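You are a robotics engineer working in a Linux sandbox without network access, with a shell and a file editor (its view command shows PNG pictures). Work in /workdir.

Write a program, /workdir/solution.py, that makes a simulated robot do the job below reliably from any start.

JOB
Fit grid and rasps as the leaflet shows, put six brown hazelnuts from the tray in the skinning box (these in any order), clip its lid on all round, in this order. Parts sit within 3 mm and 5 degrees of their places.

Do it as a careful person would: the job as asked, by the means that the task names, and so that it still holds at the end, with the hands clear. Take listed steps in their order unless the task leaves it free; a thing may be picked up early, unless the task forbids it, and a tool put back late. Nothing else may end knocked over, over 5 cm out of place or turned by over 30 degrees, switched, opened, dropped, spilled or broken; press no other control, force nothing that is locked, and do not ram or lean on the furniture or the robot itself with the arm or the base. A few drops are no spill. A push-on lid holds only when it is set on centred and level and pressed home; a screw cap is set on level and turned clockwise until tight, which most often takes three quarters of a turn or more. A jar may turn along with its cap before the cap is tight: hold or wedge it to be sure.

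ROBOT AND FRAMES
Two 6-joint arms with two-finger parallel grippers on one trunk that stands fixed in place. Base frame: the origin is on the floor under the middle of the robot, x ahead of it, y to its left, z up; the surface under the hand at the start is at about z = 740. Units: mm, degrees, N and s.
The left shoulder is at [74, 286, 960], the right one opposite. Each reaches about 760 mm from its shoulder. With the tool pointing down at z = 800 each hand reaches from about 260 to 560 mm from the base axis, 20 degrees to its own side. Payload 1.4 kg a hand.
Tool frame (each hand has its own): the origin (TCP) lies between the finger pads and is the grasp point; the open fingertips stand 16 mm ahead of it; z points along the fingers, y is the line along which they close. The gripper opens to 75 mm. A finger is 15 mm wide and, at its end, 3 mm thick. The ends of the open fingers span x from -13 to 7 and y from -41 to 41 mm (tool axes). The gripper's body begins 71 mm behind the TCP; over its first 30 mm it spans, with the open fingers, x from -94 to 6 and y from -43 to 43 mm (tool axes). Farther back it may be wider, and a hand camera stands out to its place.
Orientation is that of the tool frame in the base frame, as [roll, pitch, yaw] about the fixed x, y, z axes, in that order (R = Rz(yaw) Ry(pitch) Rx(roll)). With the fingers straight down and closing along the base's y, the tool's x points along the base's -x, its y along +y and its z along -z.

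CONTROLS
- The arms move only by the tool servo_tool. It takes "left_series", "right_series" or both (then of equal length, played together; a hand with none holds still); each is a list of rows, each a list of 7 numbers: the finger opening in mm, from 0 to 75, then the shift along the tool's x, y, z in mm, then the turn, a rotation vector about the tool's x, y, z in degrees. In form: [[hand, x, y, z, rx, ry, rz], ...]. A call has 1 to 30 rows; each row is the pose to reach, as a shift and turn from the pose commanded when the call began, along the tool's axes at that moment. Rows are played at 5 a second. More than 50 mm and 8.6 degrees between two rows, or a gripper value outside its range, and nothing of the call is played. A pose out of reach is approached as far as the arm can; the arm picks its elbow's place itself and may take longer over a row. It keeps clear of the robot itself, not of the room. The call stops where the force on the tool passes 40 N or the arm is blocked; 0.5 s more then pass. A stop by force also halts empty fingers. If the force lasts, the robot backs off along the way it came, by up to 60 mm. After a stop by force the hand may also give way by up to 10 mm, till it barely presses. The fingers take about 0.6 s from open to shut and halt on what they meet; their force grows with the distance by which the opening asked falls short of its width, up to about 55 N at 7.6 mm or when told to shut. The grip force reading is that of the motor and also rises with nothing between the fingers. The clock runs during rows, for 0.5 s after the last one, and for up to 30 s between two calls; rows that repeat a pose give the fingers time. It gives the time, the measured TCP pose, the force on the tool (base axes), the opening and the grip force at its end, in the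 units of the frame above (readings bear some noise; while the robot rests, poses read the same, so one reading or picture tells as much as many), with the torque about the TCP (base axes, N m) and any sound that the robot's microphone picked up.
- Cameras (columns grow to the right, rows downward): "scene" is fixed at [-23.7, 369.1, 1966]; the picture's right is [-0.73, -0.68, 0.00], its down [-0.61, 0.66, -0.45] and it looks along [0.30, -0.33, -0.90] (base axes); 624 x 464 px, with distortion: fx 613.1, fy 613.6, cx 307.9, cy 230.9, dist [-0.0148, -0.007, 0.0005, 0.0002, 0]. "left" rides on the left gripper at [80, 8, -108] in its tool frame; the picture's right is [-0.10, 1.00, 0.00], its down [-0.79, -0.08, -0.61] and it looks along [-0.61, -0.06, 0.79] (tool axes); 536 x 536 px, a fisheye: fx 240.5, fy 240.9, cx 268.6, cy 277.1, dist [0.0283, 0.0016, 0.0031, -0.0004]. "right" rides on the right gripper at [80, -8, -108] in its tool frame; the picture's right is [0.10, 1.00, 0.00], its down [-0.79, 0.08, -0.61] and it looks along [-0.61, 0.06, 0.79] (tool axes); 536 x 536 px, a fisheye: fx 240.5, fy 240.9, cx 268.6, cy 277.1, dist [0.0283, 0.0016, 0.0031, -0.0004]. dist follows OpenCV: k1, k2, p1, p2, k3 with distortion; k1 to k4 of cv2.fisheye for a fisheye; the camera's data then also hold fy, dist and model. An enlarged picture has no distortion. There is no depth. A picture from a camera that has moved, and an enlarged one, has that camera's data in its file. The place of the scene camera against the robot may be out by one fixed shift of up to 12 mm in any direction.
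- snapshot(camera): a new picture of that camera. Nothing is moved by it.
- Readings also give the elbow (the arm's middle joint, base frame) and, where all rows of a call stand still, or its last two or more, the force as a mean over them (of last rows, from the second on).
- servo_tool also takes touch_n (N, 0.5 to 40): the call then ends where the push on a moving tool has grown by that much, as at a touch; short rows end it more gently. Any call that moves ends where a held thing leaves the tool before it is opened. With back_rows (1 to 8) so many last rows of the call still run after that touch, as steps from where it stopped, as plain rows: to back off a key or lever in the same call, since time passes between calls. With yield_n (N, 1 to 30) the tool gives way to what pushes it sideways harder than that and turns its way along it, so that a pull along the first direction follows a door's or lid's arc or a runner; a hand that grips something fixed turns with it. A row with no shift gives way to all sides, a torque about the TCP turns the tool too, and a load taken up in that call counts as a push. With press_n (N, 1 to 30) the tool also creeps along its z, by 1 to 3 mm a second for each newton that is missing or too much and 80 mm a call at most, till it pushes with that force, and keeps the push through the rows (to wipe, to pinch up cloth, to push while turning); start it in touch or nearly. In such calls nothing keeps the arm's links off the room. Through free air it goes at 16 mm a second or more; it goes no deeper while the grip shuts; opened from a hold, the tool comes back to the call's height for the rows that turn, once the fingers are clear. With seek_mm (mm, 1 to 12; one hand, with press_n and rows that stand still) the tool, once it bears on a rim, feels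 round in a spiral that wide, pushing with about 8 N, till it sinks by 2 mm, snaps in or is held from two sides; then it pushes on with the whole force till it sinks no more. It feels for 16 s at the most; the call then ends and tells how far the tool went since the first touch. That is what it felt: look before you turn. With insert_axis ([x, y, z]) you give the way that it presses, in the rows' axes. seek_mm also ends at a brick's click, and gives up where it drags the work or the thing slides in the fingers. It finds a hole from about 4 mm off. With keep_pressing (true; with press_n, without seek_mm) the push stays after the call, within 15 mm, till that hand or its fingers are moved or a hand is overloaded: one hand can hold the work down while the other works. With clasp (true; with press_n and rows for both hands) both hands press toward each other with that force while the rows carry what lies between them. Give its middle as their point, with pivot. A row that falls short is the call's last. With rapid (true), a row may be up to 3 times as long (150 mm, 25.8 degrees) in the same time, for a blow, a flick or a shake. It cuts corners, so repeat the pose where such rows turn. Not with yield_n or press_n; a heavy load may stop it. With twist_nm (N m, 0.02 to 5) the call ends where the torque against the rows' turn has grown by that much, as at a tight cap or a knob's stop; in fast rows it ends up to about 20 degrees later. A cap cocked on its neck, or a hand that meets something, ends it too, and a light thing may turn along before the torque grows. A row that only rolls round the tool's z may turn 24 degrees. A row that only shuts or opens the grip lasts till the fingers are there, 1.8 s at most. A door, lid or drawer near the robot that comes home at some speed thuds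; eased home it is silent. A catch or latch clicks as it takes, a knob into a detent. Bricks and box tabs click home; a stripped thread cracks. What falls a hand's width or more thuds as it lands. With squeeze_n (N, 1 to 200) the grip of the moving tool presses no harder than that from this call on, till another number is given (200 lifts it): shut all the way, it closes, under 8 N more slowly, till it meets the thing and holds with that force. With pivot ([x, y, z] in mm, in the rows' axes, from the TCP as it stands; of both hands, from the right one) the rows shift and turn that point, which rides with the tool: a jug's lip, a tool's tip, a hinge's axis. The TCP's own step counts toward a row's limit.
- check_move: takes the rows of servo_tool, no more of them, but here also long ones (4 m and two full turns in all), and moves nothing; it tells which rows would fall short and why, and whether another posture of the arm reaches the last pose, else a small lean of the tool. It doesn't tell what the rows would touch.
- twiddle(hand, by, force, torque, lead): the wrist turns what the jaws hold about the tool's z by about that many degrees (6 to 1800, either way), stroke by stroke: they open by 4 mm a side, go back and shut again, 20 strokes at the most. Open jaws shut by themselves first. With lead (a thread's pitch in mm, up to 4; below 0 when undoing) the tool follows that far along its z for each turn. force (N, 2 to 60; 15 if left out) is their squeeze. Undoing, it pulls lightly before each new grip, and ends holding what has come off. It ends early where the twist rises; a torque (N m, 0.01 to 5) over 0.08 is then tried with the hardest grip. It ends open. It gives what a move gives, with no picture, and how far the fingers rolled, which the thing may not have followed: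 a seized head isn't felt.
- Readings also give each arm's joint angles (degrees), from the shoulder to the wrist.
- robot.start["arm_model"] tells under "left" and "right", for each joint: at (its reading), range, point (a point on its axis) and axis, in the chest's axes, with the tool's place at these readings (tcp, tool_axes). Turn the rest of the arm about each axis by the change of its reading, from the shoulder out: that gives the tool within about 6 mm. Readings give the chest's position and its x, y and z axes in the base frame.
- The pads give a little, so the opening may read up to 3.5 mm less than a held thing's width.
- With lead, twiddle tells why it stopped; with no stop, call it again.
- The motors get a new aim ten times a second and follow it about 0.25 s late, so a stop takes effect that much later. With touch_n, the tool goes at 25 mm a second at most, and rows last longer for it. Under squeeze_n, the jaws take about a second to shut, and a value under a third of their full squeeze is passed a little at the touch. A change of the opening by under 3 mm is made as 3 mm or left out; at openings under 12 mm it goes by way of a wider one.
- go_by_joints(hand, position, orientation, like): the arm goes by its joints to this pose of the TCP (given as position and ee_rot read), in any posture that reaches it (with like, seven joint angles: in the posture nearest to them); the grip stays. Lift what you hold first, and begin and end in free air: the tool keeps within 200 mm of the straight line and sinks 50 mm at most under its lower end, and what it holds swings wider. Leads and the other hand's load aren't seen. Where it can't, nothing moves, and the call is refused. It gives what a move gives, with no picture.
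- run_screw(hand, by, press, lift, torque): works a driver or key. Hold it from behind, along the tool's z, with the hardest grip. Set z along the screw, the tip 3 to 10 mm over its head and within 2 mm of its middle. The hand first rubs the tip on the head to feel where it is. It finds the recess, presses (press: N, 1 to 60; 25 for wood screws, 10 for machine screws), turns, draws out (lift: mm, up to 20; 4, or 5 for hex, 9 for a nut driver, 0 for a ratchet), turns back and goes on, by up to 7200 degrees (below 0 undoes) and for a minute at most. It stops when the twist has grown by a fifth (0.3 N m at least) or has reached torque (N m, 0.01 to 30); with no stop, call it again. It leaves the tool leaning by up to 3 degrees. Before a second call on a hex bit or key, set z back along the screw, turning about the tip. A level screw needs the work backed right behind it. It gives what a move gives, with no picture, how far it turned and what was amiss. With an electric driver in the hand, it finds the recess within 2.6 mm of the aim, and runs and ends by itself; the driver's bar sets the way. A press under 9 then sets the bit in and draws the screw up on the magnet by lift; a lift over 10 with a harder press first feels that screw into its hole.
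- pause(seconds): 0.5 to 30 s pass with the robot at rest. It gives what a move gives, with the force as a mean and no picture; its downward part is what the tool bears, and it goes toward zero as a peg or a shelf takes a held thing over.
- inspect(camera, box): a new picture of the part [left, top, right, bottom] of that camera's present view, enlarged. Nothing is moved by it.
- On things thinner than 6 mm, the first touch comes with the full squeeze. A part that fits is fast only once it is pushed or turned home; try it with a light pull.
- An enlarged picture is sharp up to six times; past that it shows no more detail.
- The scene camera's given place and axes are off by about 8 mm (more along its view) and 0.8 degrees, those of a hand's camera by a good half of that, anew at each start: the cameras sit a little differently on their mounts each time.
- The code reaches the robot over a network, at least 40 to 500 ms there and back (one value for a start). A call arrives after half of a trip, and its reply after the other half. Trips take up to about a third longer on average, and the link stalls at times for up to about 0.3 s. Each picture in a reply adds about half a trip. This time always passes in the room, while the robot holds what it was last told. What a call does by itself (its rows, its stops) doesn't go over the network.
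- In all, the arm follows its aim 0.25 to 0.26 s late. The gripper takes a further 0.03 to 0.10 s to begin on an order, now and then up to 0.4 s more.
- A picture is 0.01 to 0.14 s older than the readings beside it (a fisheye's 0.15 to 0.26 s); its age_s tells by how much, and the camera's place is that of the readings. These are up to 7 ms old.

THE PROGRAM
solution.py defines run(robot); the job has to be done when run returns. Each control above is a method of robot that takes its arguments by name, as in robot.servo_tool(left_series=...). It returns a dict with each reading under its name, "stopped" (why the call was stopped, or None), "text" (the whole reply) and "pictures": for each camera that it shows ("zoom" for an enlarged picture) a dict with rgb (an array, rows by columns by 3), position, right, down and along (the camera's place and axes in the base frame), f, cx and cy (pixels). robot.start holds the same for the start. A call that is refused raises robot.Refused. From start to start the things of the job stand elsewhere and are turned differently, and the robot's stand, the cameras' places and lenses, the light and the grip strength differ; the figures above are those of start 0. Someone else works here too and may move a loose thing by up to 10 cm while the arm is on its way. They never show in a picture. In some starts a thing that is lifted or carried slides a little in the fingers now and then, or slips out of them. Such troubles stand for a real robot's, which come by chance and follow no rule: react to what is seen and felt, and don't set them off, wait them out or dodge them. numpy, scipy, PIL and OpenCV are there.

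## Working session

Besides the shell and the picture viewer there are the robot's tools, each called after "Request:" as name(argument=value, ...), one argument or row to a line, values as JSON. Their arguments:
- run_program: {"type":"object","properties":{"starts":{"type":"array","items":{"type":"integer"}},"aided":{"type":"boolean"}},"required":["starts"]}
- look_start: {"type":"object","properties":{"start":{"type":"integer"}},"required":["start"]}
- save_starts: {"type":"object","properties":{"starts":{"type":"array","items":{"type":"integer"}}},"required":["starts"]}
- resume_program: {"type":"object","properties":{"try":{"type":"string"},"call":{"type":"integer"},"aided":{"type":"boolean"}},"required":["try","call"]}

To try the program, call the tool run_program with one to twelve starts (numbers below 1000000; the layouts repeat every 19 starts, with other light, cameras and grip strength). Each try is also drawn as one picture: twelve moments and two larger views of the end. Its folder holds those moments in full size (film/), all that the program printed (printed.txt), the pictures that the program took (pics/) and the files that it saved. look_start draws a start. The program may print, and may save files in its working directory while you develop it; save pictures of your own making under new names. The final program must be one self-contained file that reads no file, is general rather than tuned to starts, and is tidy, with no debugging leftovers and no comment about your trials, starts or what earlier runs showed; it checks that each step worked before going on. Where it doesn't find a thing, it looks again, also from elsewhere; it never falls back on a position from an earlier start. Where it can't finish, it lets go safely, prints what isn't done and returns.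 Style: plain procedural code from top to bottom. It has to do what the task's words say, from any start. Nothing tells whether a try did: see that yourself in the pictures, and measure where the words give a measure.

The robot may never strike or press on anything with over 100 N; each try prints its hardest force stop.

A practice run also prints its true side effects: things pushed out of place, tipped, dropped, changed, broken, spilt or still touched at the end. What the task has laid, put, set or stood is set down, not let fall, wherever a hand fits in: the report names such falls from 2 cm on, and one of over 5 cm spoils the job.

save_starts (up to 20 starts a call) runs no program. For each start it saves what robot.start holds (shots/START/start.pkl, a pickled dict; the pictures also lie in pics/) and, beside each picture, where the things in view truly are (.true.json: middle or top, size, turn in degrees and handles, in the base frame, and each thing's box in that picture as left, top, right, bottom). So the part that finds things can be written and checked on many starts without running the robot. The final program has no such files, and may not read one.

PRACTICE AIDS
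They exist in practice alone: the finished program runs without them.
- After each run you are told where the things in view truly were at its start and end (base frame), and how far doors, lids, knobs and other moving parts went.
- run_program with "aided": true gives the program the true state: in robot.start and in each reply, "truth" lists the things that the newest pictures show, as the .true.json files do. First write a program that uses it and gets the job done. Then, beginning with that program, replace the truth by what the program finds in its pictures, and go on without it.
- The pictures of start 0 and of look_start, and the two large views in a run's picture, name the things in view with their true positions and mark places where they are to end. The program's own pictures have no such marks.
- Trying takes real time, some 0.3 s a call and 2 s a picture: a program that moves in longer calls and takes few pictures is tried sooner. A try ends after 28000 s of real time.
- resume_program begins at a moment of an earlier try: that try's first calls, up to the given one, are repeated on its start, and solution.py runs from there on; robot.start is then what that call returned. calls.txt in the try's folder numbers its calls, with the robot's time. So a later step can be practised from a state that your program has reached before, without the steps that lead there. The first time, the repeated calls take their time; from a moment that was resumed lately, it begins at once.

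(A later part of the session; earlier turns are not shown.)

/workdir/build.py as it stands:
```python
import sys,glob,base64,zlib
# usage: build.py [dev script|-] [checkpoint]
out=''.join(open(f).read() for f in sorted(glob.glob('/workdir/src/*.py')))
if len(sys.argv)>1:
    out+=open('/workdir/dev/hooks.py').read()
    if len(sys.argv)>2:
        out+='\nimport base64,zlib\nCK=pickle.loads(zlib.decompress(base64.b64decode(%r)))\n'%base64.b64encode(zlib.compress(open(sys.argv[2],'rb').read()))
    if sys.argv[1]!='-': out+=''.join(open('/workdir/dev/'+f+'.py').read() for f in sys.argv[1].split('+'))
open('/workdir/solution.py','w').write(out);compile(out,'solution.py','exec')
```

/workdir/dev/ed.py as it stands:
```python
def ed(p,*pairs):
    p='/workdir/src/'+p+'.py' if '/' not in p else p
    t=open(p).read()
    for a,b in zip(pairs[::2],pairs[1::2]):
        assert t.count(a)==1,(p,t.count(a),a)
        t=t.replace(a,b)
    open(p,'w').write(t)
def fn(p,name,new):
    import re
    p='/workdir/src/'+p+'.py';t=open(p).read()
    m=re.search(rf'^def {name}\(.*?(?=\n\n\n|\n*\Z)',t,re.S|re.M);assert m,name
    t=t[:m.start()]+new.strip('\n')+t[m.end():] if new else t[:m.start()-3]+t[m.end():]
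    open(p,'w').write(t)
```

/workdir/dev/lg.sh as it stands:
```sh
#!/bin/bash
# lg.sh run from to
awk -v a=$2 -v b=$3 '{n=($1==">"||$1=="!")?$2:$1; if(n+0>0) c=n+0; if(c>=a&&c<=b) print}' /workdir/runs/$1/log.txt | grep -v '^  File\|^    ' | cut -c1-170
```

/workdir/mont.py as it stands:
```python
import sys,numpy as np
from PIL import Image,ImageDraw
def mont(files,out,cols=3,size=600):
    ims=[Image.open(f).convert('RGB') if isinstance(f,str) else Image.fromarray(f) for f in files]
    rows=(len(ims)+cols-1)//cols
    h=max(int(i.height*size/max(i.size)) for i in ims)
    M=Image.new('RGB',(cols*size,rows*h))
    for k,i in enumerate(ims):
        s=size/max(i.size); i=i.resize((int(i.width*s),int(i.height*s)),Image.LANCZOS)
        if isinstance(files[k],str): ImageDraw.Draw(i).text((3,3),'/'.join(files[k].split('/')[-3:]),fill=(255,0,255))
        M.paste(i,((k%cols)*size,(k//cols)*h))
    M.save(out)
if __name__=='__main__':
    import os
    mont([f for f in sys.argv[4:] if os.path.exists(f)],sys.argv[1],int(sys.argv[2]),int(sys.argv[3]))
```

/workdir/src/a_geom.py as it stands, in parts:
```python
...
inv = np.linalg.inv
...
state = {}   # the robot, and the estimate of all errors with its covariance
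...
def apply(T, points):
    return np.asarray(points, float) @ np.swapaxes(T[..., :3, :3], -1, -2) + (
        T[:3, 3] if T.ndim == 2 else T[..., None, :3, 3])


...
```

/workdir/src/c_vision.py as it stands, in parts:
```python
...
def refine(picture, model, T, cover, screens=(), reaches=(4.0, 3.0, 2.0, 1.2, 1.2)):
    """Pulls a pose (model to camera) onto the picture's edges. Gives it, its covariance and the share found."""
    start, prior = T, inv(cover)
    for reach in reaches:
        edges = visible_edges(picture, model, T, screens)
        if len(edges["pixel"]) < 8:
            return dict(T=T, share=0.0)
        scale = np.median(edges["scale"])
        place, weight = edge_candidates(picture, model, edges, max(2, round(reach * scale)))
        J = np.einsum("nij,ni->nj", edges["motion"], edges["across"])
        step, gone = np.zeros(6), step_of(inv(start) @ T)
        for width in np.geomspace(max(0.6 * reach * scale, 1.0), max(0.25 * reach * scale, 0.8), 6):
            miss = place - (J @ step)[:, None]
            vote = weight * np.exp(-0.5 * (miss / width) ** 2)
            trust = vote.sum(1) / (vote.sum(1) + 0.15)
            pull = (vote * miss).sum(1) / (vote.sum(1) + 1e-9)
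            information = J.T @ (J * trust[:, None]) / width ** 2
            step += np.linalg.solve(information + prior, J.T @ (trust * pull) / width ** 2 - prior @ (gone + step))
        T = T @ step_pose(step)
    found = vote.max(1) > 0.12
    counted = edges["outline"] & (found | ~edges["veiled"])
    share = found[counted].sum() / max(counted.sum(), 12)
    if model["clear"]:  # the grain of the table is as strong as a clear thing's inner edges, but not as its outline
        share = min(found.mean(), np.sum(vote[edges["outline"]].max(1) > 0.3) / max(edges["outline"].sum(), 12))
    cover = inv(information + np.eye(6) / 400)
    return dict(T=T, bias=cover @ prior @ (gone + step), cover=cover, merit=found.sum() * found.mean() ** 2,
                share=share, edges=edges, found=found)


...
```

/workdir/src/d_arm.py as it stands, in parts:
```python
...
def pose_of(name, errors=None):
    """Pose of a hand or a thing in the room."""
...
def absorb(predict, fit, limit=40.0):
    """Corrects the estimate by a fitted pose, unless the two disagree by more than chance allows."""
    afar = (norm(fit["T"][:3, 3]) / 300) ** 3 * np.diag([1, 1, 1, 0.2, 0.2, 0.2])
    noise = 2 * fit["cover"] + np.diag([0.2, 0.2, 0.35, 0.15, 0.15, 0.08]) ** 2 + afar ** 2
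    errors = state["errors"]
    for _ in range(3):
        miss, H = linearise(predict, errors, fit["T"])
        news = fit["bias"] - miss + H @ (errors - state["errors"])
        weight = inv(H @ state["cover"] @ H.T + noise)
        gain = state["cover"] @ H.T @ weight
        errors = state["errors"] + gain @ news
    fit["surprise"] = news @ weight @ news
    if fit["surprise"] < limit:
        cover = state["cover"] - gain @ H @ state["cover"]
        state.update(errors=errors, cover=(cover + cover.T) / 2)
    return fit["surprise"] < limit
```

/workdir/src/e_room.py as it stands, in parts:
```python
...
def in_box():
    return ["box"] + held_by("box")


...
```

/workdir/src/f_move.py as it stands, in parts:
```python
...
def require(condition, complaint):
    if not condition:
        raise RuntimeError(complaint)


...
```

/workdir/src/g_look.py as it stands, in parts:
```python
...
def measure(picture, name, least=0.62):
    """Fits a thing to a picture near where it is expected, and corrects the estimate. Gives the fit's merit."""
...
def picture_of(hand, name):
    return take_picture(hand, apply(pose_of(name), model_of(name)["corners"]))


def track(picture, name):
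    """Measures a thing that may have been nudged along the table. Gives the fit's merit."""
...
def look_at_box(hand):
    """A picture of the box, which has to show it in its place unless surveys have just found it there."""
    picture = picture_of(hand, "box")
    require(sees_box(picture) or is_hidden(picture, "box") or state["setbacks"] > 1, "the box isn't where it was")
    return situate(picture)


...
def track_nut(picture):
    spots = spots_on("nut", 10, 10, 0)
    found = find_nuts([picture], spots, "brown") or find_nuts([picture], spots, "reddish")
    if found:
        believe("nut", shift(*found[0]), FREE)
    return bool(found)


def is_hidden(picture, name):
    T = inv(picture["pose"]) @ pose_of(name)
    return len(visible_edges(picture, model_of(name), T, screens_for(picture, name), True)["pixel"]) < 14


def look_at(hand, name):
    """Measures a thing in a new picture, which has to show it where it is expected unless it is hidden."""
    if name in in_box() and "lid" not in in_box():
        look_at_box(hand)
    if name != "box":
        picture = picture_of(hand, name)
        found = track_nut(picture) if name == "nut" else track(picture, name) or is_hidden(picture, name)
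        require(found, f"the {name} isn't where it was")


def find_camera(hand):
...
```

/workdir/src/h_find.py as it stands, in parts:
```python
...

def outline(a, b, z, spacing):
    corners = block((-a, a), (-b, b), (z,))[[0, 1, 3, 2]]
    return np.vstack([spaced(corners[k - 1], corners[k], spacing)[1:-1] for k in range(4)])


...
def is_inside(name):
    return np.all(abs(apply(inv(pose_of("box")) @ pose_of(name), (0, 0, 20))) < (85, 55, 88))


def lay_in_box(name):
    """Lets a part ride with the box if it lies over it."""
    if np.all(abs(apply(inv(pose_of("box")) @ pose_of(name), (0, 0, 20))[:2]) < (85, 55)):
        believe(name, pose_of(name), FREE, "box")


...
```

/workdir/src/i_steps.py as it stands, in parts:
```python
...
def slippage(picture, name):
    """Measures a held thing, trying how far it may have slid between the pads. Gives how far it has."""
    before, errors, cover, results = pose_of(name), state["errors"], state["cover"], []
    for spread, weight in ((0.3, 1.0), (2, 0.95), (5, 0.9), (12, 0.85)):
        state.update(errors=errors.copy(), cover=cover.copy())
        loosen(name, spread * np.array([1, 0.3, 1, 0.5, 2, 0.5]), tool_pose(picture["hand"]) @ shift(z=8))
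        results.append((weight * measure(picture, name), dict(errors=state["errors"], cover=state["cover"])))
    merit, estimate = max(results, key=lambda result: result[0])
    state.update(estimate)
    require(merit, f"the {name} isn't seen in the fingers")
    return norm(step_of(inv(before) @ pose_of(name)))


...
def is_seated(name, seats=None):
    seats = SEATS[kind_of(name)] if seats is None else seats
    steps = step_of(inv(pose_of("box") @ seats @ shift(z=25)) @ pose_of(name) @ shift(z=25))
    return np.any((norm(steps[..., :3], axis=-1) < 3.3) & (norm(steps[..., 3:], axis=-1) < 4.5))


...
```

```bash
cd /workdir && sed -n 401,700p src/i_steps.py; cat src/j_run.py; cat dev/drop.py dev/u.py; cat dev/st.sh dev/l2.sh
```

```text
    steps = step_of(inv(pose_of("box") @ seats @ shift(z=25)) @ pose_of(name) @ shift(z=25))
    return np.any((norm(steps[..., :3], axis=-1) < 3.3) & (norm(steps[..., 3:], axis=-1) < 4.5))


def is_fitted(name):
    return name in in_box() and is_seated(name)


def fit_part(name):
    hand, seat = fetch(name)
    lower_into_box(hand, name, seat, (85, 74, 63, 53, 41, 21, 0) if name == "grid" else (89, 79, 70, 60, 48, 24, 0))
    work_down(hand, name, 6)
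    let_go(hand, "box")
    check_box()
    require(is_fitted(name), f"the {name} isn't seated")


# ------------------------------------------------------------------ the nuts

def nut_spot(hand, inside):
    """The best tool pose, in the box's frame, to set a nut on the grid beside those inside, and its cost."""
    x, y, yaw, tilt = combinations(range(-40, 41, 10), range(-28, 29, 7), range(0, 360, 30), (10, 20, 30, 40))
    spots = shift(x, y, 25) @ pinch(yaw, tilt, -0.5)
    poses = pose_of("box") @ spots
    blocks = obstacles("nut") + [part for place in inside for part in thing_blocks("nut", shift(*place))]
    room = distance_to(poses[:, None, :3, 3] + 12 * UP, blocks)
    cost = awkwardness(hand, poses, 22, blocks, np.where(room > 13, reach_cost(hand, poses) / 4, np.inf), 1000)
    return spots[cost.argmin()], cost.min()


def nuts_inside(*pictures):
    return find_nuts(pictures, spots_on("box", 60, 44, 22), "brown")


def take_nut(brown, burnt):
    """Takes the first brown nut that the fingers can get round; if there is none, they may push others aside."""
    def later(hand, family):
        return nut_spot(hand, [])[1] + 2 * (hand == "left")

    for crowd, k in itertools.product((brown + burnt, []), range(len(brown))):
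        believe("nut", shift(*brown[k]), FREE)
        state["nuts"] = crowd[:k] + crowd[k + 1:]
        if best_grip("nut", later):
            break
    hand = take("nut", later)
    things["nut"]["rest"] = pose_of("nut")
    believe("nut", pose_of("nut"), FREE, hand)
    slide(hand, shift(z=32) @ tool_pose(hand), 6)
    return hand


def set_nut_in(hand):
    travel(hand, shift(z=70) @ pose_of("box") @ nut_spot(hand, [])[0])
    spot, cost = nut_spot(hand, nuts_inside(look_at_box(hand)))
    require(np.isfinite(cost), "there is no room for the hand in the box")
    slide(hand, shift(z=65) @ pose_of("box") @ spot)
    require(arms[hand]["gap"] > 8, "the nut has slipped out")
    require(slide(hand, pose_of("box") @ spot, 8)[2] < 14, "the hand doesn't get down into the box")
    state["delivered"] += 1
    del things["nut"]
    let_go(hand, way=shift(z=70))


def nuts_waiting():
    """The brown nuts in the tray, and the burnt ones. Glare may hide a nut from one side."""
    for roll in (None, -60, 60):
        picture = picture_of(view(pose_of("tray"), SIDE, roll), "tray")
        require(track(picture, "tray") or state["setbacks"] > 1, "the tray isn't where it was")
        spots = spots_on("tray", 75, 60, 9)
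        brown, burnt = (find_nuts([situate(picture)], spots, colour) for colour in ("brown", "dark"))
        if brown or state["delivered"] >= NUTS:
            break
    return brown, burnt


def stray_nuts():
    """A brown nut that has rolled onto the table within reach, as a list of none or one."""
    glow = evidence(survey_pictures(), "reddish")[:, :, 2]
    glow = cv2.GaussianBlur(glow, (0, 0), 0.8) - cv2.GaussianBlur(glow, (0, 0), 4)
    places = SPACE[:, :, 2]
    glow[distance_to(places[:, :, None], blocks_of(things.keys() - {"tray", "lid"})) < 4] = 0
    for _ in range(6):
        place = places.reshape(-1, 3)[glow.argmax()]
        glow[norm(places - place, axis=2) < 25] = 0
        believe("nut", shift(*place), FREE)
        found = best_grip("nut", lambda hand, family: 0.0) and track_nut(picture_of(view(pose_of("nut")), "nut"))
        place = things.pop("nut")["T"][:3, 3]
        if found:
            return [place]
    return []


def count_nuts():
    """The number of brown nuts that are seen in the box from four sides."""
    return len(nuts_inside(*[look_at_box(view(pose_of("box"), SIDE, roll)) for roll in (None, -60, 0, 60)]))


def fill_box():
    """Puts the next nut in, or finds that all are in. Where the tray doesn't tally with those carried, it counts."""
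    if carrier_of("nut"):
        set_nut_in(carrier_of("nut"))
    brown, burnt = nuts_waiting()
    signs = (not brown, state["delivered"] >= NUTS)
    if all(signs) or any(signs) and count_nuts() >= NUTS:
        check_box()
        state["filled"] = True
    else:
        brown = brown or stray_nuts()
        require(brown, "a brown nut isn't found")
        set_nut_in(take_nut(brown, burnt))


# ------------------------------------------------------------------ the lid and its clips

def look_past_lid(hand, seat):
    """Holds the lid beside the box, so that it doesn't hide it, and measures the box."""
    above = carrying(hand, "lid", pose_of("box") @ shift(z=35) @ seat)
    aside, height = combinations((-150, -130, 130, 150), (0, 40))
    poses = shift(*np.outer(unit(above[:2, 1]), aside), height) @ above
    free = clearance(hand, joints_for(hand, poses), arms[hand]["gap"], obstacles("lid"), ["lid"])
    cost = awkwardness(hand, poses, arms[hand]["gap"], [], np.where(free > 12, (poses[:, 0, 3] + height) / 100, np.inf))
    if np.isfinite(cost.min()):
        travel(hand, poses[cost.argmin()])
        watch(hand, "lid")
        look_at_box(hand)


def press_home(hand):
    """Presses the held lid down ever harder till it snaps on. Tells whether it did."""
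    T = tool_pose(hand)
    for force in (12, 18, 24, 30):
        if "snap" in state["sounds"] or not press_down(hand, T, force):
            break
    press_down(hand, T, 0)
    return "snap" in state["sounds"]


def fit_lid():
    hand, seat = fetch("lid")
    state["sounds"] = ""
    for nudge in NUDGES:
        look_past_lid(hand, seat)
        lower_into_box(hand, "lid", shift(*nudge) @ seat, (30, 20, 11, 0))
        state["snapped"] = press_home(hand)
        if state["snapped"]:
            break
        slide(hand, shift(z=25) @ tool_pose(hand))
    require(state["snapped"], "the lid doesn't snap on")
    believe("box", upright(pose_of("lid") @ inv(seat)), FLAT)
    believe("lid", pose_of("box") @ seat, 0.3 * FREE, "box")
    things["lid"]["clips"] = [0, 0, 0, 0]
    let_go(hand)
    look_at(hand, "lid")


def folding(angle, side, tilt):
    """Tool pose on a hinge, and opening, with one fingertip on the lid and the other on the clip at that angle."""
    rest = np.array([-38.0, 0.0, 4.0])
    span = np.stack([16 * cos(angle) + 1.2 * sin(angle), 0 * angle, 1.2 * cos(angle) - 16 * sin(angle)], -1) - rest
    opening = norm(span, axis=-1)
    return (shift(*rest) @ spin(Y, -angle_of(span[..., 0], span[..., 2])) @ shift(opening / 2)
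            @ pinch(90 * side, tilt, 0) @ shift(-4 * np.sign(tilt))), opening


FOLDS = combinations((1, -1), (-15, 0, 15, 30, 40))


def fold_room(hand, hinges):
    """How far from its joints' limits an arm stays in each of the ways to fold clips on these hinges."""
    return np.min([joint_room(joints_for(hand, shift(z=up) @ hinges[..., None, :, :] @ folding(angle, *FOLDS)[0]))
                   for angle, up in ((-10, 40), (90, 40), (90, -25))], 0)


def fold_clip(k, hand, side, tilt):
    park(OTHER[hand])
    angles = np.array([-10, -10, -10, 5, 20, 35, 50, 60, 70, 80, 88, 95, 95, 95])
    forces = np.r_[4, 8, np.linspace(11, 15, len(angles) - 2)]
    poses, openings = folding(angles, side, tilt)
    arms[hand]["opening"] = openings[0]
    travel(hand, shift(z=35) @ pose_of("lid") @ HINGES[k][0] @ poses[0])
    look_at(hand, "lid")
    poses = pose_of("lid") @ HINGES[k][0] @ poses
    slide(hand, poses[0], 8)
    path = [pushing(hand, T, -force * UP) for T, force in zip(poses, forces)]
    play(hand, path, openings, squeeze_n=200)
    arms[hand]["opening"] += 10
    slide(hand, shift(z=40) @ poses[-1])
    set_clip(k, 90)
    picture = picture_of(view(pose_of("lid") @ HINGES[k][0], [hand]), "lid")
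    track(picture, "lid")
    set_clip(k, clip_angle(situate(picture), k))


def set_clip(k, angle):
    things["lid"]["clips"][k] = angle
    things["lid"]["model"] = lid_model(things["lid"]["clips"])


def sticks_out(picture, k):
    """Whether a picture shows a clip standing off from the box."""
    hinge, half = HINGES[k]
    body = faces_of(apply(inv(picture["pose"]) @ pose_of("lid"), block((-96, 96), (-66, 66), (-65, 11))))
    for angle in (0, 25, 50, 68):
        points = apply(pose_of("lid") @ hinge @ spin(Y, angle), filled((15, 23), (14 - half, half - 14), (1, 1), 4))
        pixels, shown = in_view(picture, points)
        shown &= ~blocked(np.zeros(3), apply(inv(picture["pose"]), points), [body], 9.0)
        if shown.sum() > 5 and sample(colour_map(picture, "teal"), pixels[shown]).mean() > 0.6:
            return True
    return False


def clip_angle(picture, k):
    def merit(angle):
        set_clip(k, angle)
        T = inv(picture["pose"]) @ pose_of("lid")
        return refine(picture, model_of("lid"), T, np.eye(6), screens_for(picture, "lid"), (2, 1.2)).get("merit", 0)

    return max(range(0, 71, 7), key=merit) if sticks_out(picture, k) else 90


def clip_lid():
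    def rate(places):
        lids = places @ inv(pose_of("box")) @ pose_of("lid")
        rooms = [np.max([(fold_room(hand, lids @ HINGES[k][0]) - FOLDS[1] / 3).max(1) for hand in SIDE], 0)
                 for k in flat]
        unmoved = norm(step_of(inv(pose_of("box")) @ places), axis=1) < 1
        return sum(np.where(room > 0, 100 / (abs(room) + 4), 40) for room in rooms) + 200 * unmoved

    for _ in range(12):
        flat = [k for k in range(4) if things["lid"]["clips"][k] < 85]
        if not flat:
            return
        choices = []
        for k, hand in itertools.product(flat, SIDE):
            hinge = pose_of("lid") @ HINGES[k][0]
            cost = np.where(fold_room(hand, hinge) > 1, (FOLDS[1] / 30) ** 2, np.inf)
            cost = awkwardness(hand, hinge @ folding(90, *FOLDS)[0], 50, obstacles(*in_box()), cost)
            choices.append((cost.min(), k, hand, FOLDS[0][cost.argmin()], FOLDS[1][cost.argmin()]))
        if np.isfinite(min(choices)[0]):
            fold_clip(*min(choices)[1:])
        else:
            slide_box(rate)
    raise RuntimeError("a clip doesn't close")


# ------------------------------------------------------------------ the job

def put_box_back():
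    """Slides the closed box back to where it stood, as near as a hand can."""
    def rate(places):
        return norm(step_of(inv(state["home"]) @ places) / (10, 10, 10, 6, 6, 6), axis=-1) ** 2

    for _ in range(2):
        if rate(pose_of("box")) > 12:
            slide_box(rate)
    del state["home"]


def back_off(hand, keep):
    """Takes a hand up into free air after a mishap. It keeps what it still holds, or else sets it down."""
    arm, start = arms[hand], tool_pose(hand)
    for name in held_by(hand):
        if arm["gap"] < arm["width"] / 2:
            del things[name]
        elif is_inside(name) and slide(hand, shift(z=15) @ start)[2] < -BOX_SAG:
            slide(hand, start)
            let_go(hand, "box")
    if not held_by(hand) and arm["opening"] < arm["gap"] + 1:
        slide(hand, tool_pose(hand))
        set_fingers(hand, min(75.0, arm["gap"] + 8))
    height = TABLE + 150 - tool_pose(hand)[2, 3]
    for T in (shift(z=height) @ tool_pose(hand), tool_pose(hand) @ shift(z=-50)):
        if height > 0 and joint_room(joints_for(hand, T)) > 0:
            slide(hand, T)
            break
    if held_by(hand) and not keep:
        put_down(hand, *held_by(hand))


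def steps_left():
    """What is still to be done, in order: each step's wording, its function and its arguments."""
    closed = state["snapped"] and is_fitted("lid")
    steps = [(state["calibrated"], "measure the arms", calibrate),
             *[(is_fitted(name), f"fit the {name}", fit_part, name) for name in ("grid", *RASPS)],
             (state["filled"], "put the nuts in", fill_box),
             (closed, "press the lid on", fit_lid),
             (closed and min(things["lid"]["clips"]) == 90, "close the clips", clip_lid),
             ("home" not in state, "slide the box back", put_box_back)]
    return [step for done, *step in steps if not done]


def run(robot):
    begin(robot)
    for hand in SIDE:
        find_camera(hand)
    for _ in range(20):
        try:
            for hand in SIDE:
                back_off(hand, keep=state["setbacks"] < 3)
            if "nut" in things and not carrier_of("nut"):
                del things["nut"]
            survey()
            for _ in range(30):
                if not steps_left():
                    break
                require(things.keys() >= PARTS, "a part isn't where it was put")
                _, step, *arguments = steps_left()[0]
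                step(*arguments)
                state["setbacks"] = 0
        except (RuntimeError, robot.Refused) as trouble:
            state["setbacks"] += 1
            print("Setback:", trouble)
        if state["setbacks"] in (0, 7):
            break
    for hand in SIDE:
        try:
            back_off(hand, keep=False)
            park(hand)
        except (RuntimeError, robot.Refused) as trouble:
            print(f"The {hand} hand stays where it is:", trouble)
    for wording, *_ in steps_left():
        print("Not done:", wording)


_play4 = play


def play(h, path, *a, **k):
    if "faults" not in DEV:
        rng = DEV["rng"] = np.random.default_rng(int(abs(arms["left"]["q"]).sum() * 1000))
        DEV["faults"] = {n: rng.integers(0, 2) for n in rng.choice(["grid", "first rasp", "second rasp", "nut", "lid"], 2, replace=False)}
        print("   faults", DEV["faults"])
    for n in held_by(h):
        if n in DEV["faults"] and not a and not k and len(path) > 2:
            if DEV["faults"][n] == 0:
                del DEV["faults"][n]
                i = DEV["rng"].integers(len(path) // 2, len(path))
                _play4(h, path[:i])
                print("   >> DROP", n, DEV["calls"], pose_of(n)[:3, 3].round())
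                _play4(h, [path[i - 1]] * 3, arms[h]["gap"] + 8)
                return _play4(h, path[i:], 0)
            DEV["faults"][n] -= 1
    return _play4(h, path, *a, **k)


def _wrap(name):
    f = globals()[name]

    def g(*a, **k):
        import traceback
        print("   >>", DEV["calls"], name, *[x for x in a if isinstance(x, str)])
        try:
            return f(*a, **k)
        except Exception as e:
            print("   !!", DEV["calls"], repr(e), [x.name for x in traceback.extract_tb(e.__traceback__) if x.name != "g"])
            raise
        finally:
            if name == "survey":
                print("   found", *[f"{n} {step_of(pose_of(n)).round()};" for n in things], step_of(state.get("leaflet", np.eye(4))).round())
            if name not in ("slide_box", "put_down", "stray_nuts", "hand_over"):
                pickle.dump(dump_state(), open(f"ck_{DEV['calls']:03d}.pkl", "wb"))
    globals()[name] = g


for _n in "survey calibrate fit_part fill_box fit_lid clip_lid put_box_back slide_box put_down stray_nuts hand_over".split():
    _wrap(_n)
_run, _begin2, _find_camera = run, begin, find_camera


def run(robot):
    import traceback
    global begin, find_camera
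    if "CK" in globals():
        restore(robot, CK)
        if "lid" in things and "clips" in things["lid"]:
            things["lid"]["model"] = lid_model(things["lid"]["clips"])
        begin = lambda robot: None
        find_camera = lambda h: True
    try:
        _run(robot)
    except Exception:
        print(traceback.format_exc()[-700:])
    if "box" in things:
        scene_picture("end")
    flush_picture()
#!/bin/bash
for r in "$@"; do echo -n "$r: "; grep '>>\|!!' /workdir/runs/$r/log.txt | sed "s/RuntimeError//; s/'require'//; s/   >> //; s/ rasp//; s/[][',\"]//g; s/fit_part/fit/; s/slide_box/sl/; s/fill_box/nut/" | tr '\n' '|'; echo; done
#!/bin/bash
/workdir/dev/lg.sh $1 $2 $3 | cut -c4-${4:-90} | sed 's/miss //; s/gap //; s/ -\?0.0 -\?0.0 -\?0.0 -\?0.0 -\?0.0 -\?0.0//; s/  */ /g; s/ rasp//; s/ s-1//' | tr '\n' '|'; echo
```

```bash
cd /workdir/dev && ./st.sh 031_start41 031_start57 031_start79 031_start98; cat hooks.py | head -120
```

```text
031_start41: 6 survey|20 calibrate|43 survey|66 fit grid|66 sl|101 fit first|101 sl|152 fit second|152 sl|176 hand_over right second|176 put_down right second|185 sl|   !! 190 (the second isnt where it was) fit fetch take close_on look_at |195 survey|219 fit second|219 sl|254 nut|271 nut|288 nut|304 nut|320 nut|337 nut|353 nut|357 fit_lid|357 sl|   !! 360 (the grid isnt where it was) sl take close_on look_at |   !! 360 (the grid isnt where it was) fit_lid fetch bring_box_for sl take close_on look_at |365 survey|383 fit_lid|383 sl|428 clip_lid|454 sl|475 put_box_back|475 sl|
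031_start57: 6 survey|20 calibrate|41 survey|67 fit grid|67 sl|   !! 78 (the box isnt where it was) fit lower_into_box look_at_box |81 survey|95 fit grid|121 fit first|121 sl|157 fit second|157 sl|   !! 173 (the grid isnt where it was) sl look_at |   !! 173 (the grid isnt where it was) fit fetch bring_box_for sl look_at |178 survey|202 fit second|202 sl|239 nut|256 nut|273 nut|290 nut|307 nut|324 nut|340 nut|344 fit_lid|344 sl|374 clip_lid|411 put_box_back|411 sl|
031_start79: 6 survey|20 calibrate|43 survey|66 fit grid|66 sl|   !! 74 (the grid isnt seen in the fingers) fit fetch lift watch slippage |77 survey|91 fit grid|118 fit first|118 sl|143 hand_over right first|143 put_down right first|152 sl|187 fit second|187 sl|212 hand_over right second|212 put_down right second|221 sl|   !! 225 (the second isnt where it was) fit fetch take close_on look_at |230 survey|254 fit second|254 sl|262 hand_over left second|300 nut|317 nut|333 nut|349 nut|365 nut|381 nut|397 nut|401 fit_lid|401 sl|458 clip_lid|498 put_box_back|498 sl|
031_start98: 6 survey|20 calibrate|43 survey|66 fit grid|66 sl|101 fit first|101 sl|   !! 122 (the first was missed) fit fetch take close_on |127 survey|152 fit first|152 sl|   !! 158 (the first was missed) fit fetch take close_on |163 survey|188 fit first|188 sl|   !! 195 (the first was missed) fit fetch take close_on |200 survey|225 fit first|225 sl|235 hand_over right first|235 put_down right first|243 sl|278 fit second|278 sl|315 nut|331 nut|349 nut|365 nut|381 nut|397 nut|413 nut|417 fit_lid|417 sl|449 clip_lid|479 sl|500 put_box_back|500 sl|


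# ================================================================== development hooks
import pickle, time, builtins, sys


def print(*a, **k):
    with open("log.txt", "a") as f:
        builtins.print(*a, **k, file=f)
    if not str(a[0] if a else "").startswith("   "):
        builtins.print(*a, **k)


np.set_printoptions(precision=1, suppress=True, linewidth=170)
DEV = dict(n=0, calls=0, truth={}, pic=None, fits=[])
TRUE_NAME = {"box": "skinning box", "grid": "grid", "lid": "skinning box lid", "rasp": "rasp plate", "rack": "plate rack", "tray": "tray", "nut": "brown hazelnut"}


class Spy:
    def __init__(self, robot):
        self.robot, self.start, self.Refused = robot, robot.start, robot.Refused
        if len(robot.start["pictures"]) < 3:
            self.start = dict(robot.start, pictures={c: self.snapshot(camera=c)["pictures"][c] for c in ("scene", "left", "right")})
        self.note(robot.start)

    def note(self, r):
        if r.get("truth"):
            DEV["last"] = r["truth"]
            for t in r["truth"]:
                DEV["truth"][t["name"]] = t
        DEV["t"] = r.get("t", DEV.get("t"))

    def __getattr__(self, name):
        def call(**kw):
            r = getattr(self.robot, name)(**kw)
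            DEV["calls"] += 1
            self.note(r)
            if name == "servo_tool":
                DEV["reply"] = r
                extra = [l for l in r["text"].splitlines() if not l.startswith(("left_", "right_", "chest", "t:", "stops so far", "stopped in", "left joints allow", "right joints allow"))]
                if r["stopped"] or extra:
                    print("   !", DEV["calls"], r["stopped"], "|".join(extra)[:300])
            return r
        return call


def flush_picture():
    p = DEV["pic"]
    if p is not None:
        im = p["rgb"].copy()
        for f in DEV["fits"]:
            if "edges" in f:
                e = f["edges"]
                for u, a, ok in zip(e["pixel"], e["along"], f["found"]):
                    cv2.line(im, tuple(((u - .5 * a) * 16).astype(int)), tuple(((u + .5 * a) * 16).astype(int)), (0, 0, 255) if ok else (255, 0, 0), 1, cv2.LINE_AA, 4)
        cv2.imwrite(f"o{DEV['n']:03d}.jpg", im[:, :, ::-1])
    DEV.update(pic=None, fits=[])


def dump_state():
    return dict(calls=DEV["calls"], state={k: v for k, v in state.items() if k not in ("robot", "views")}, things={k: {a: b for a, b in v.items() if a != "model"} for k, v in things.items()},
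                arms={h: {k: v for k, v in a.items() if k != "lens"} for h, a in arms.items()})


_take_picture, _refine, _measure, _begin = take_picture, refine, measure, begin


def begin(robot):
    _begin(Spy(robot))


def take_picture(hand, *a, **k):
    flush_picture()
    p = _take_picture(hand, *a, **k)
    DEV.update(pic=p, n=DEV["calls"])
    pickle.dump(dict(dump_state(), pic={k: v for k, v in p.items() if k not in ("float",)}, truth=DEV.get("last")), open(f"log{DEV['n']:03d}.pkl", "wb"))
    return p


def refine(*a, **k):
    f = _refine(*a, **k)
    DEV.setdefault("tries", []).append(f)
    return f


def measure(picture, name, *a, **k):
    DEV["tries"] = []
    before = inv(camera_pose(picture["hand"])) @ pose_of(name)
    ok = _measure(picture, name, *a, **k)
    f = max(DEV["tries"], key=lambda f: (("surprise" in f), f["share"]))
    DEV["fits"].append(f)
    d = step_of(inv(before) @ inv(camera_pose(picture["hand"])) @ pose_of(name))
    print(" " * (sys._getframe(1).f_code.co_name == "remeasure") + f"   {DEV['n']} {picture['hand'][0]} {name}: {'ok' if ok else 'NO'} {f['share']:.2f}/{f.get('merit',0):.0f} s{f.get('surprise', -1):.0f}", *d.round(1))
    return ok


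def scene_picture(tag, around=None, radius=170):
    p = state["robot"].start["pictures"]["scene"]
    c = apply(inv(picture_pose(p)), pose_of("box")[:3, 3] + 50 * UP if around is None else around)
    u, w = project(p, c), p["f"] * radius / c[2]
    u = np.clip(u, w, np.array(p["rgb"].shape[1::-1]) - w)
    r = state["robot"].inspect(camera="scene", box=[int(v) for v in (*(u - w), *(u + w))])
    cv2.imwrite(f"s{DEV['calls']:03d}_{tag}.jpg", r["pictures"]["zoom"]["rgb"][:, :, ::-1])
    return r


def tell(*names):
    for t in DEV.get("last") or []:
        if any(n in t["name"] for n in names) and "inside" not in t["name"]:
            print("   truth", t["name"], *[t[k] for k in ("centre", "yaw", "tilt", "now") if k in t])


def checkpoint(tag):
    print("==", tag, DEV["calls"])
    pickle.dump(dump_state(), open(f"ck_{DEV['calls']:03d}.pkl", "wb"))


def restore(robot, data):
    DEV["calls"] = data.get("calls", 88)
    begin(robot)
```

```bash
cd /workdir/dev && ./l2.sh 031_start57 74 79; ./l2.sh 031_start57 166 173; ./l2.sh 031_start41 355 361; cd ..; rm -f v/*; ls runs/031_start57/o07[5-9].jpg runs/031_start57/o17[1-3].jpg runs/031_start41/o3[56]*.jpg; python3 mont.py v/a.jpg 3 420 runs/031_start57/o078.jpg runs/031_start57/o172.jpg runs/031_start57/o173.jpg runs/031_start41/o359.jpg runs/031_start41/o360.jpg runs/031_start79/o074.jpg
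```

```text
> 74 r -0.2 -1.1 -2.3 11.5 [ 0.2 -158.4 17.6]|75 r grid: ok 0.93/133 s0 -0.4 -0.2 0.1 -0.1 0.1 0.1|75 r grid: ok 0.91/132 s0 -0.5 -0.2 0.2 -0.1 0.1 0.1|75 r grid: ok 0.91/130 s0 -0.4 -0.2 0.2 -0.1 0.1 0.1|75 r grid: ok 0.91/132 s0 -0.4 -0.2 0.2 -0.1 0.1 0.1|77 r grid: ok 0.93/170 s0 -0.1 0.0 0.0 -0.1 0.1 0.0|77 r grid: ok 0.93/170 s0 -0.1 0.1 0.1 -0.1 0.1 0.0|77 r grid: ok 0.93/170 s0 -0.1 0.0 0.1 -0.1 0.1 0.0|77 r grid: ok 0.93/168 s0 -0.1 0.0 0.1 -0.1 0.1 0.0|78 r box: NO 0.60/76|78 r box: NO 0.50/84|!! 78 RuntimeError("the box isn't where it was") ['fit_part', 'lower_into_box', 'look_a|back: the box isn't where it was|> 79 l -1.2 -0.4 -1.2 74.8|
> 166 r 0.4 0.4 -0.0 34.0|> 168 r -0.1 -0.7 1.4 11.5|> 169 r -0.2 0.1 -0.1 11.5|> 171 r -0.3 -1.6 -1.9 23.5|172 r box: ok 0.85/180 s1 0.0 -1.2 0.4 0.0 0.0 -2.0|173 r grid: NO 1.00/38 s58|173 r grid: NO 1.00/46 s48|!! 173 RuntimeError("the grid isn't where it was") ['slide_box', 'look_at', 'require']|!! 173 RuntimeError("the grid isn't where it was") ['fit_part', 'fetch', 'bring_box_for|back: the grid isn't where it was|
355 r tray: ok 0.82/31 s0 0.1 0.1 0.1 0.0 -0.0 0.0|357 r box: ok 0.91/157 s1 0.0 0.3 -0.2 0.1 0.0 0.1|357 r grid: ok 0.78/34 s0 0.4 0.3 0.4 -0.5 0.1 1.1|357 r first: ok 1.00/24 s0 -0.2 0.0 -0.4 0.3 0.3 -0.2|357 r second: ok 0.95/30 s0 -0.3 0.7 -0.3 -0.1 0.1 -0.1|>> 357 fit_lid|>> 357 slide_box|359 r box: ok 0.85/142 s1 -0.9 0.0 0.3 -0.0 0.0 -0.2|360 r grid: NO 0.58/1|360 r grid: NO 0.58/1|!! 360 RuntimeError("the grid isn't where it was") ['slide_box', 'take', 'close_on', 'l|!! 360 RuntimeError("the grid isn't where it was") ['fit_lid', 'fetch', 'bring_box_for'|back: the grid isn't where it was|> 361 l -0.9 -0.0 -0.1 74.5|
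runs/031_start41/o355.jpg
runs/031_start41/o357.jpg
runs/031_start41/o359.jpg
runs/031_start41/o360.jpg
runs/031_start41/o369.jpg
runs/031_start57/o075.jpg
runs/031_start57/o077.jpg
runs/031_start57/o078.jpg
runs/031_start57/o172.jpg
runs/031_start57/o173.jpg
```

View /workdir/v/a.jpg

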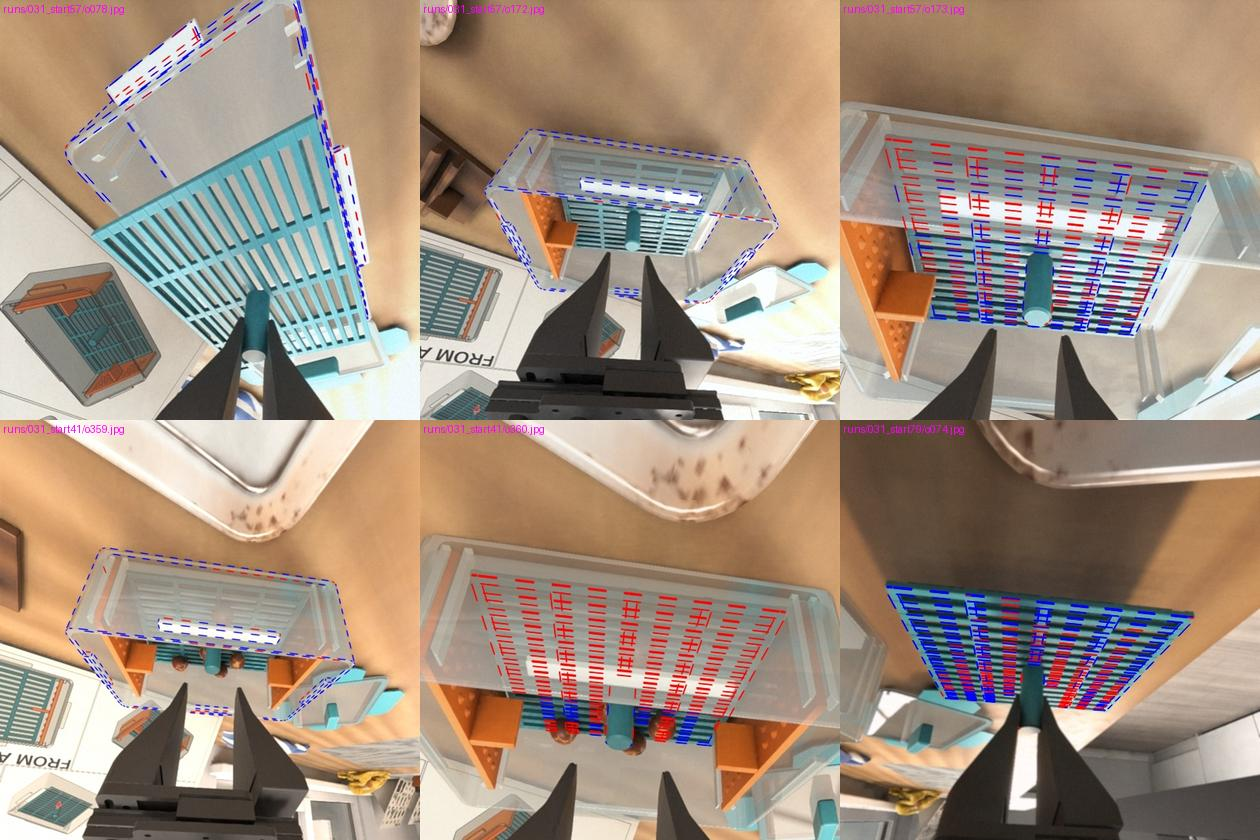

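```bash
cd /workdir/dev && cat > /tmp/e.py <<'EOF'
import sys; sys.path.insert(0,'/workdir/dev')
from ed import *
fn('g_look','look_at','''def look_at(hand, name):
    """Measures a thing in a new picture, which has to show it in its place unless it is hidden or sits in the box."""
    boxed = name in in_box() and "lid" not in in_box()
    if boxed:
        look_at_box(hand)
    if name != "box":
        picture = picture_of(hand, name)
        found = track_nut(picture) if name == "nut" else track(picture, name) or is_hidden(picture, name)
        require(found or boxed and is_seated(name), f"the {name} isn't where it was")
''')
ed('g_look','''        results.append((weight * measure(picture, name), dict(errors=state["errors"], cover=state["cover"])))
''','''        merit = measure(picture, name, 0.5 if name == "grid" else 0.62)
        results.append((weight * merit, dict(errors=state["errors"], cover=state["cover"])))
''')
ed('c_vision','''    return dict(T=T, bias=cover @ prior @ (gone + step), cover=cover, merit=found.sum() * found.mean() ** 2,
                share=share, edges=edges, found=found)
''','''    merit = found.sum() * found.mean() ** 2
    return dict(T=T, bias=cover @ prior @ (gone + step), cover=cover, share=share, merit=merit)
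''','''return dict(T=T, share=0.0)''','''return dict(share=0.0, merit=0.0)''')
ed('i_steps','''(2, 1.2)).get("merit", 0)''','''(2, 1.2))["merit"]''')
ed('d_arm','''    fit["surprise"] = news @ weight @ news
    if fit["surprise"] < limit:
''','''    surprise = news @ weight @ news
    if surprise < limit:
''','''    return fit["surprise"] < limit''','''    return surprise < limit''')
ed('h_find','''< (85, 55, 88))''','''< (85, 55, 100))''','''    if np.all(abs(apply(inv(pose_of("box")) @ pose_of(name), (0, 0, 20))[:2]) < (85, 55)):
''','''    if is_inside(name):
''')
EOF
python3 /tmp/e.py
cd /workdir && python3 - <<'EOF'
s=open('build.py').read()
s=s.replace("if len(sys.argv)>1:\n","if len(sys.argv)>1:\n    out=out.replace('share=share, merit=merit)','share=share, merit=merit, edges=edges, found=found)').replace('    surprise = news','    surprise = fit[\"surprise\"] = news')\n",1)
open('build.py','w').write(s)
EOF
python3 build.py && python3 dev/lint.py; cat dev/lint.py | head -30; cd dev; timeout 550 python3 fake.py 1 2>&1 | tail -5
```

```text
shadow outline visible_edges; unused {'run'}
long [] 2090
import ast,sys,builtins,re
src=open('/workdir/solution.py').read();tree=ast.parse(src)
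import symtable
top=symtable.symtable(src,'s','exec');defined={x.get_name() for x in top.get_symbols() if x.is_assigned() or x.is_imported() or x.is_namespace()}
used=set()
def walk(t):
    for x in t.get_symbols():
        if x.is_referenced() and (x.is_global() or t is top):
            used.add(x.get_name())
            if x.get_name() not in defined and not hasattr(builtins,x.get_name()):print('undefined',x.get_name(),t.get_name())
        if t is not top and x.is_local() and x.get_name() in defined and len(x.get_name())>4:print('shadow',x.get_name(),t.get_name(),end='; ')
    for c in t.get_children():walk(c)
walk(top);print('unused',defined-used)
print('long',[i+1 for i,l in enumerate(src.splitlines()) if len(l)>120],len(src.splitlines()))
1 gr:lw13t20 gr:lw13t20 -> 385 51 -103 fi:rw4t10 gr:lw13t10 -> 365 71 -58 se:rw4t5 nu:rw16t0 nu:rw16t0 li:lw14t5 | 151Traceback (most recent call last):
  File "/tmp/e.py", line 13, in <module>
    ed('g_look','''        results.append((weight * measure(picture, name), dict(errors=state["errors"], cover=state["cover"])))
    ~~^^^^^^^^^^^^^^^^^^^^^^^^^^^^^^^^^^^^^^^^^^^^^^^^^^^^^^^^^^^^^^^^^^^^^^^^^^^^^^^^^^^^^^^^^^^^^^^^^^^^^^^^^^^^^^^^^^^^^^^^^^
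    ''','''        merit = measure(picture, name, 0.5 if name == "grid" else 0.62)
    ^^^^^^^^^^^^^^^^^^^^^^^^^^^^^^^^^^^^^^^^^^^^^^^^^^^^^^^^^^^^^^^^^^^^^^^^^^^^^^
            results.append((weight * merit, dict(errors=state["errors"], cover=state["cover"])))
            ^^^^^^^^^^^^^^^^^^^^^^^^^^^^^^^^^^^^^^^^^^^^^^^^^^^^^^^^^^^^^^^^^^^^^^^^^^^^^^^^^^^^
    ''')
    ^^^^
  File "/workdir/dev/ed.py", line 5, in ed
    assert t.count(a)==1,(p,t.count(a),a)
           ^^^^^^^^^^^^^
AssertionError: ('/workdir/src/g_look.py', 0, '        results.append((weight * measure(picture, name), dict(errors=state["errors"], cover=state["cover"])))\n')
```

```bash
cd /workdir/dev && sed -i "s/^ed('g_look','''        results/ed('i_steps','''        results/" /tmp/e.py && python3 /tmp/e.py && cd .. && sed -i 's/^def outline(a, b, z, spacing):/def border(a, b, z, spacing):/; s/\boutline(\([0-9]\)/border(\1/g' src/h_find.py && python3 build.py && python3 dev/lint.py && grep -n "border(" src/h_find.py | head -3 && cp solution.py /tmp/clean_v1.py
```

```text
unused {'run'}
long [] 2091
16:def border(a, b, z, spacing):
33:    grid=probes("teal", 10, [border(58, 46, 10, 16), filled((-40, 40), (-30, 30), (10, 10), 20)],
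34:                [border(71, 58, 10, 16)]),
```

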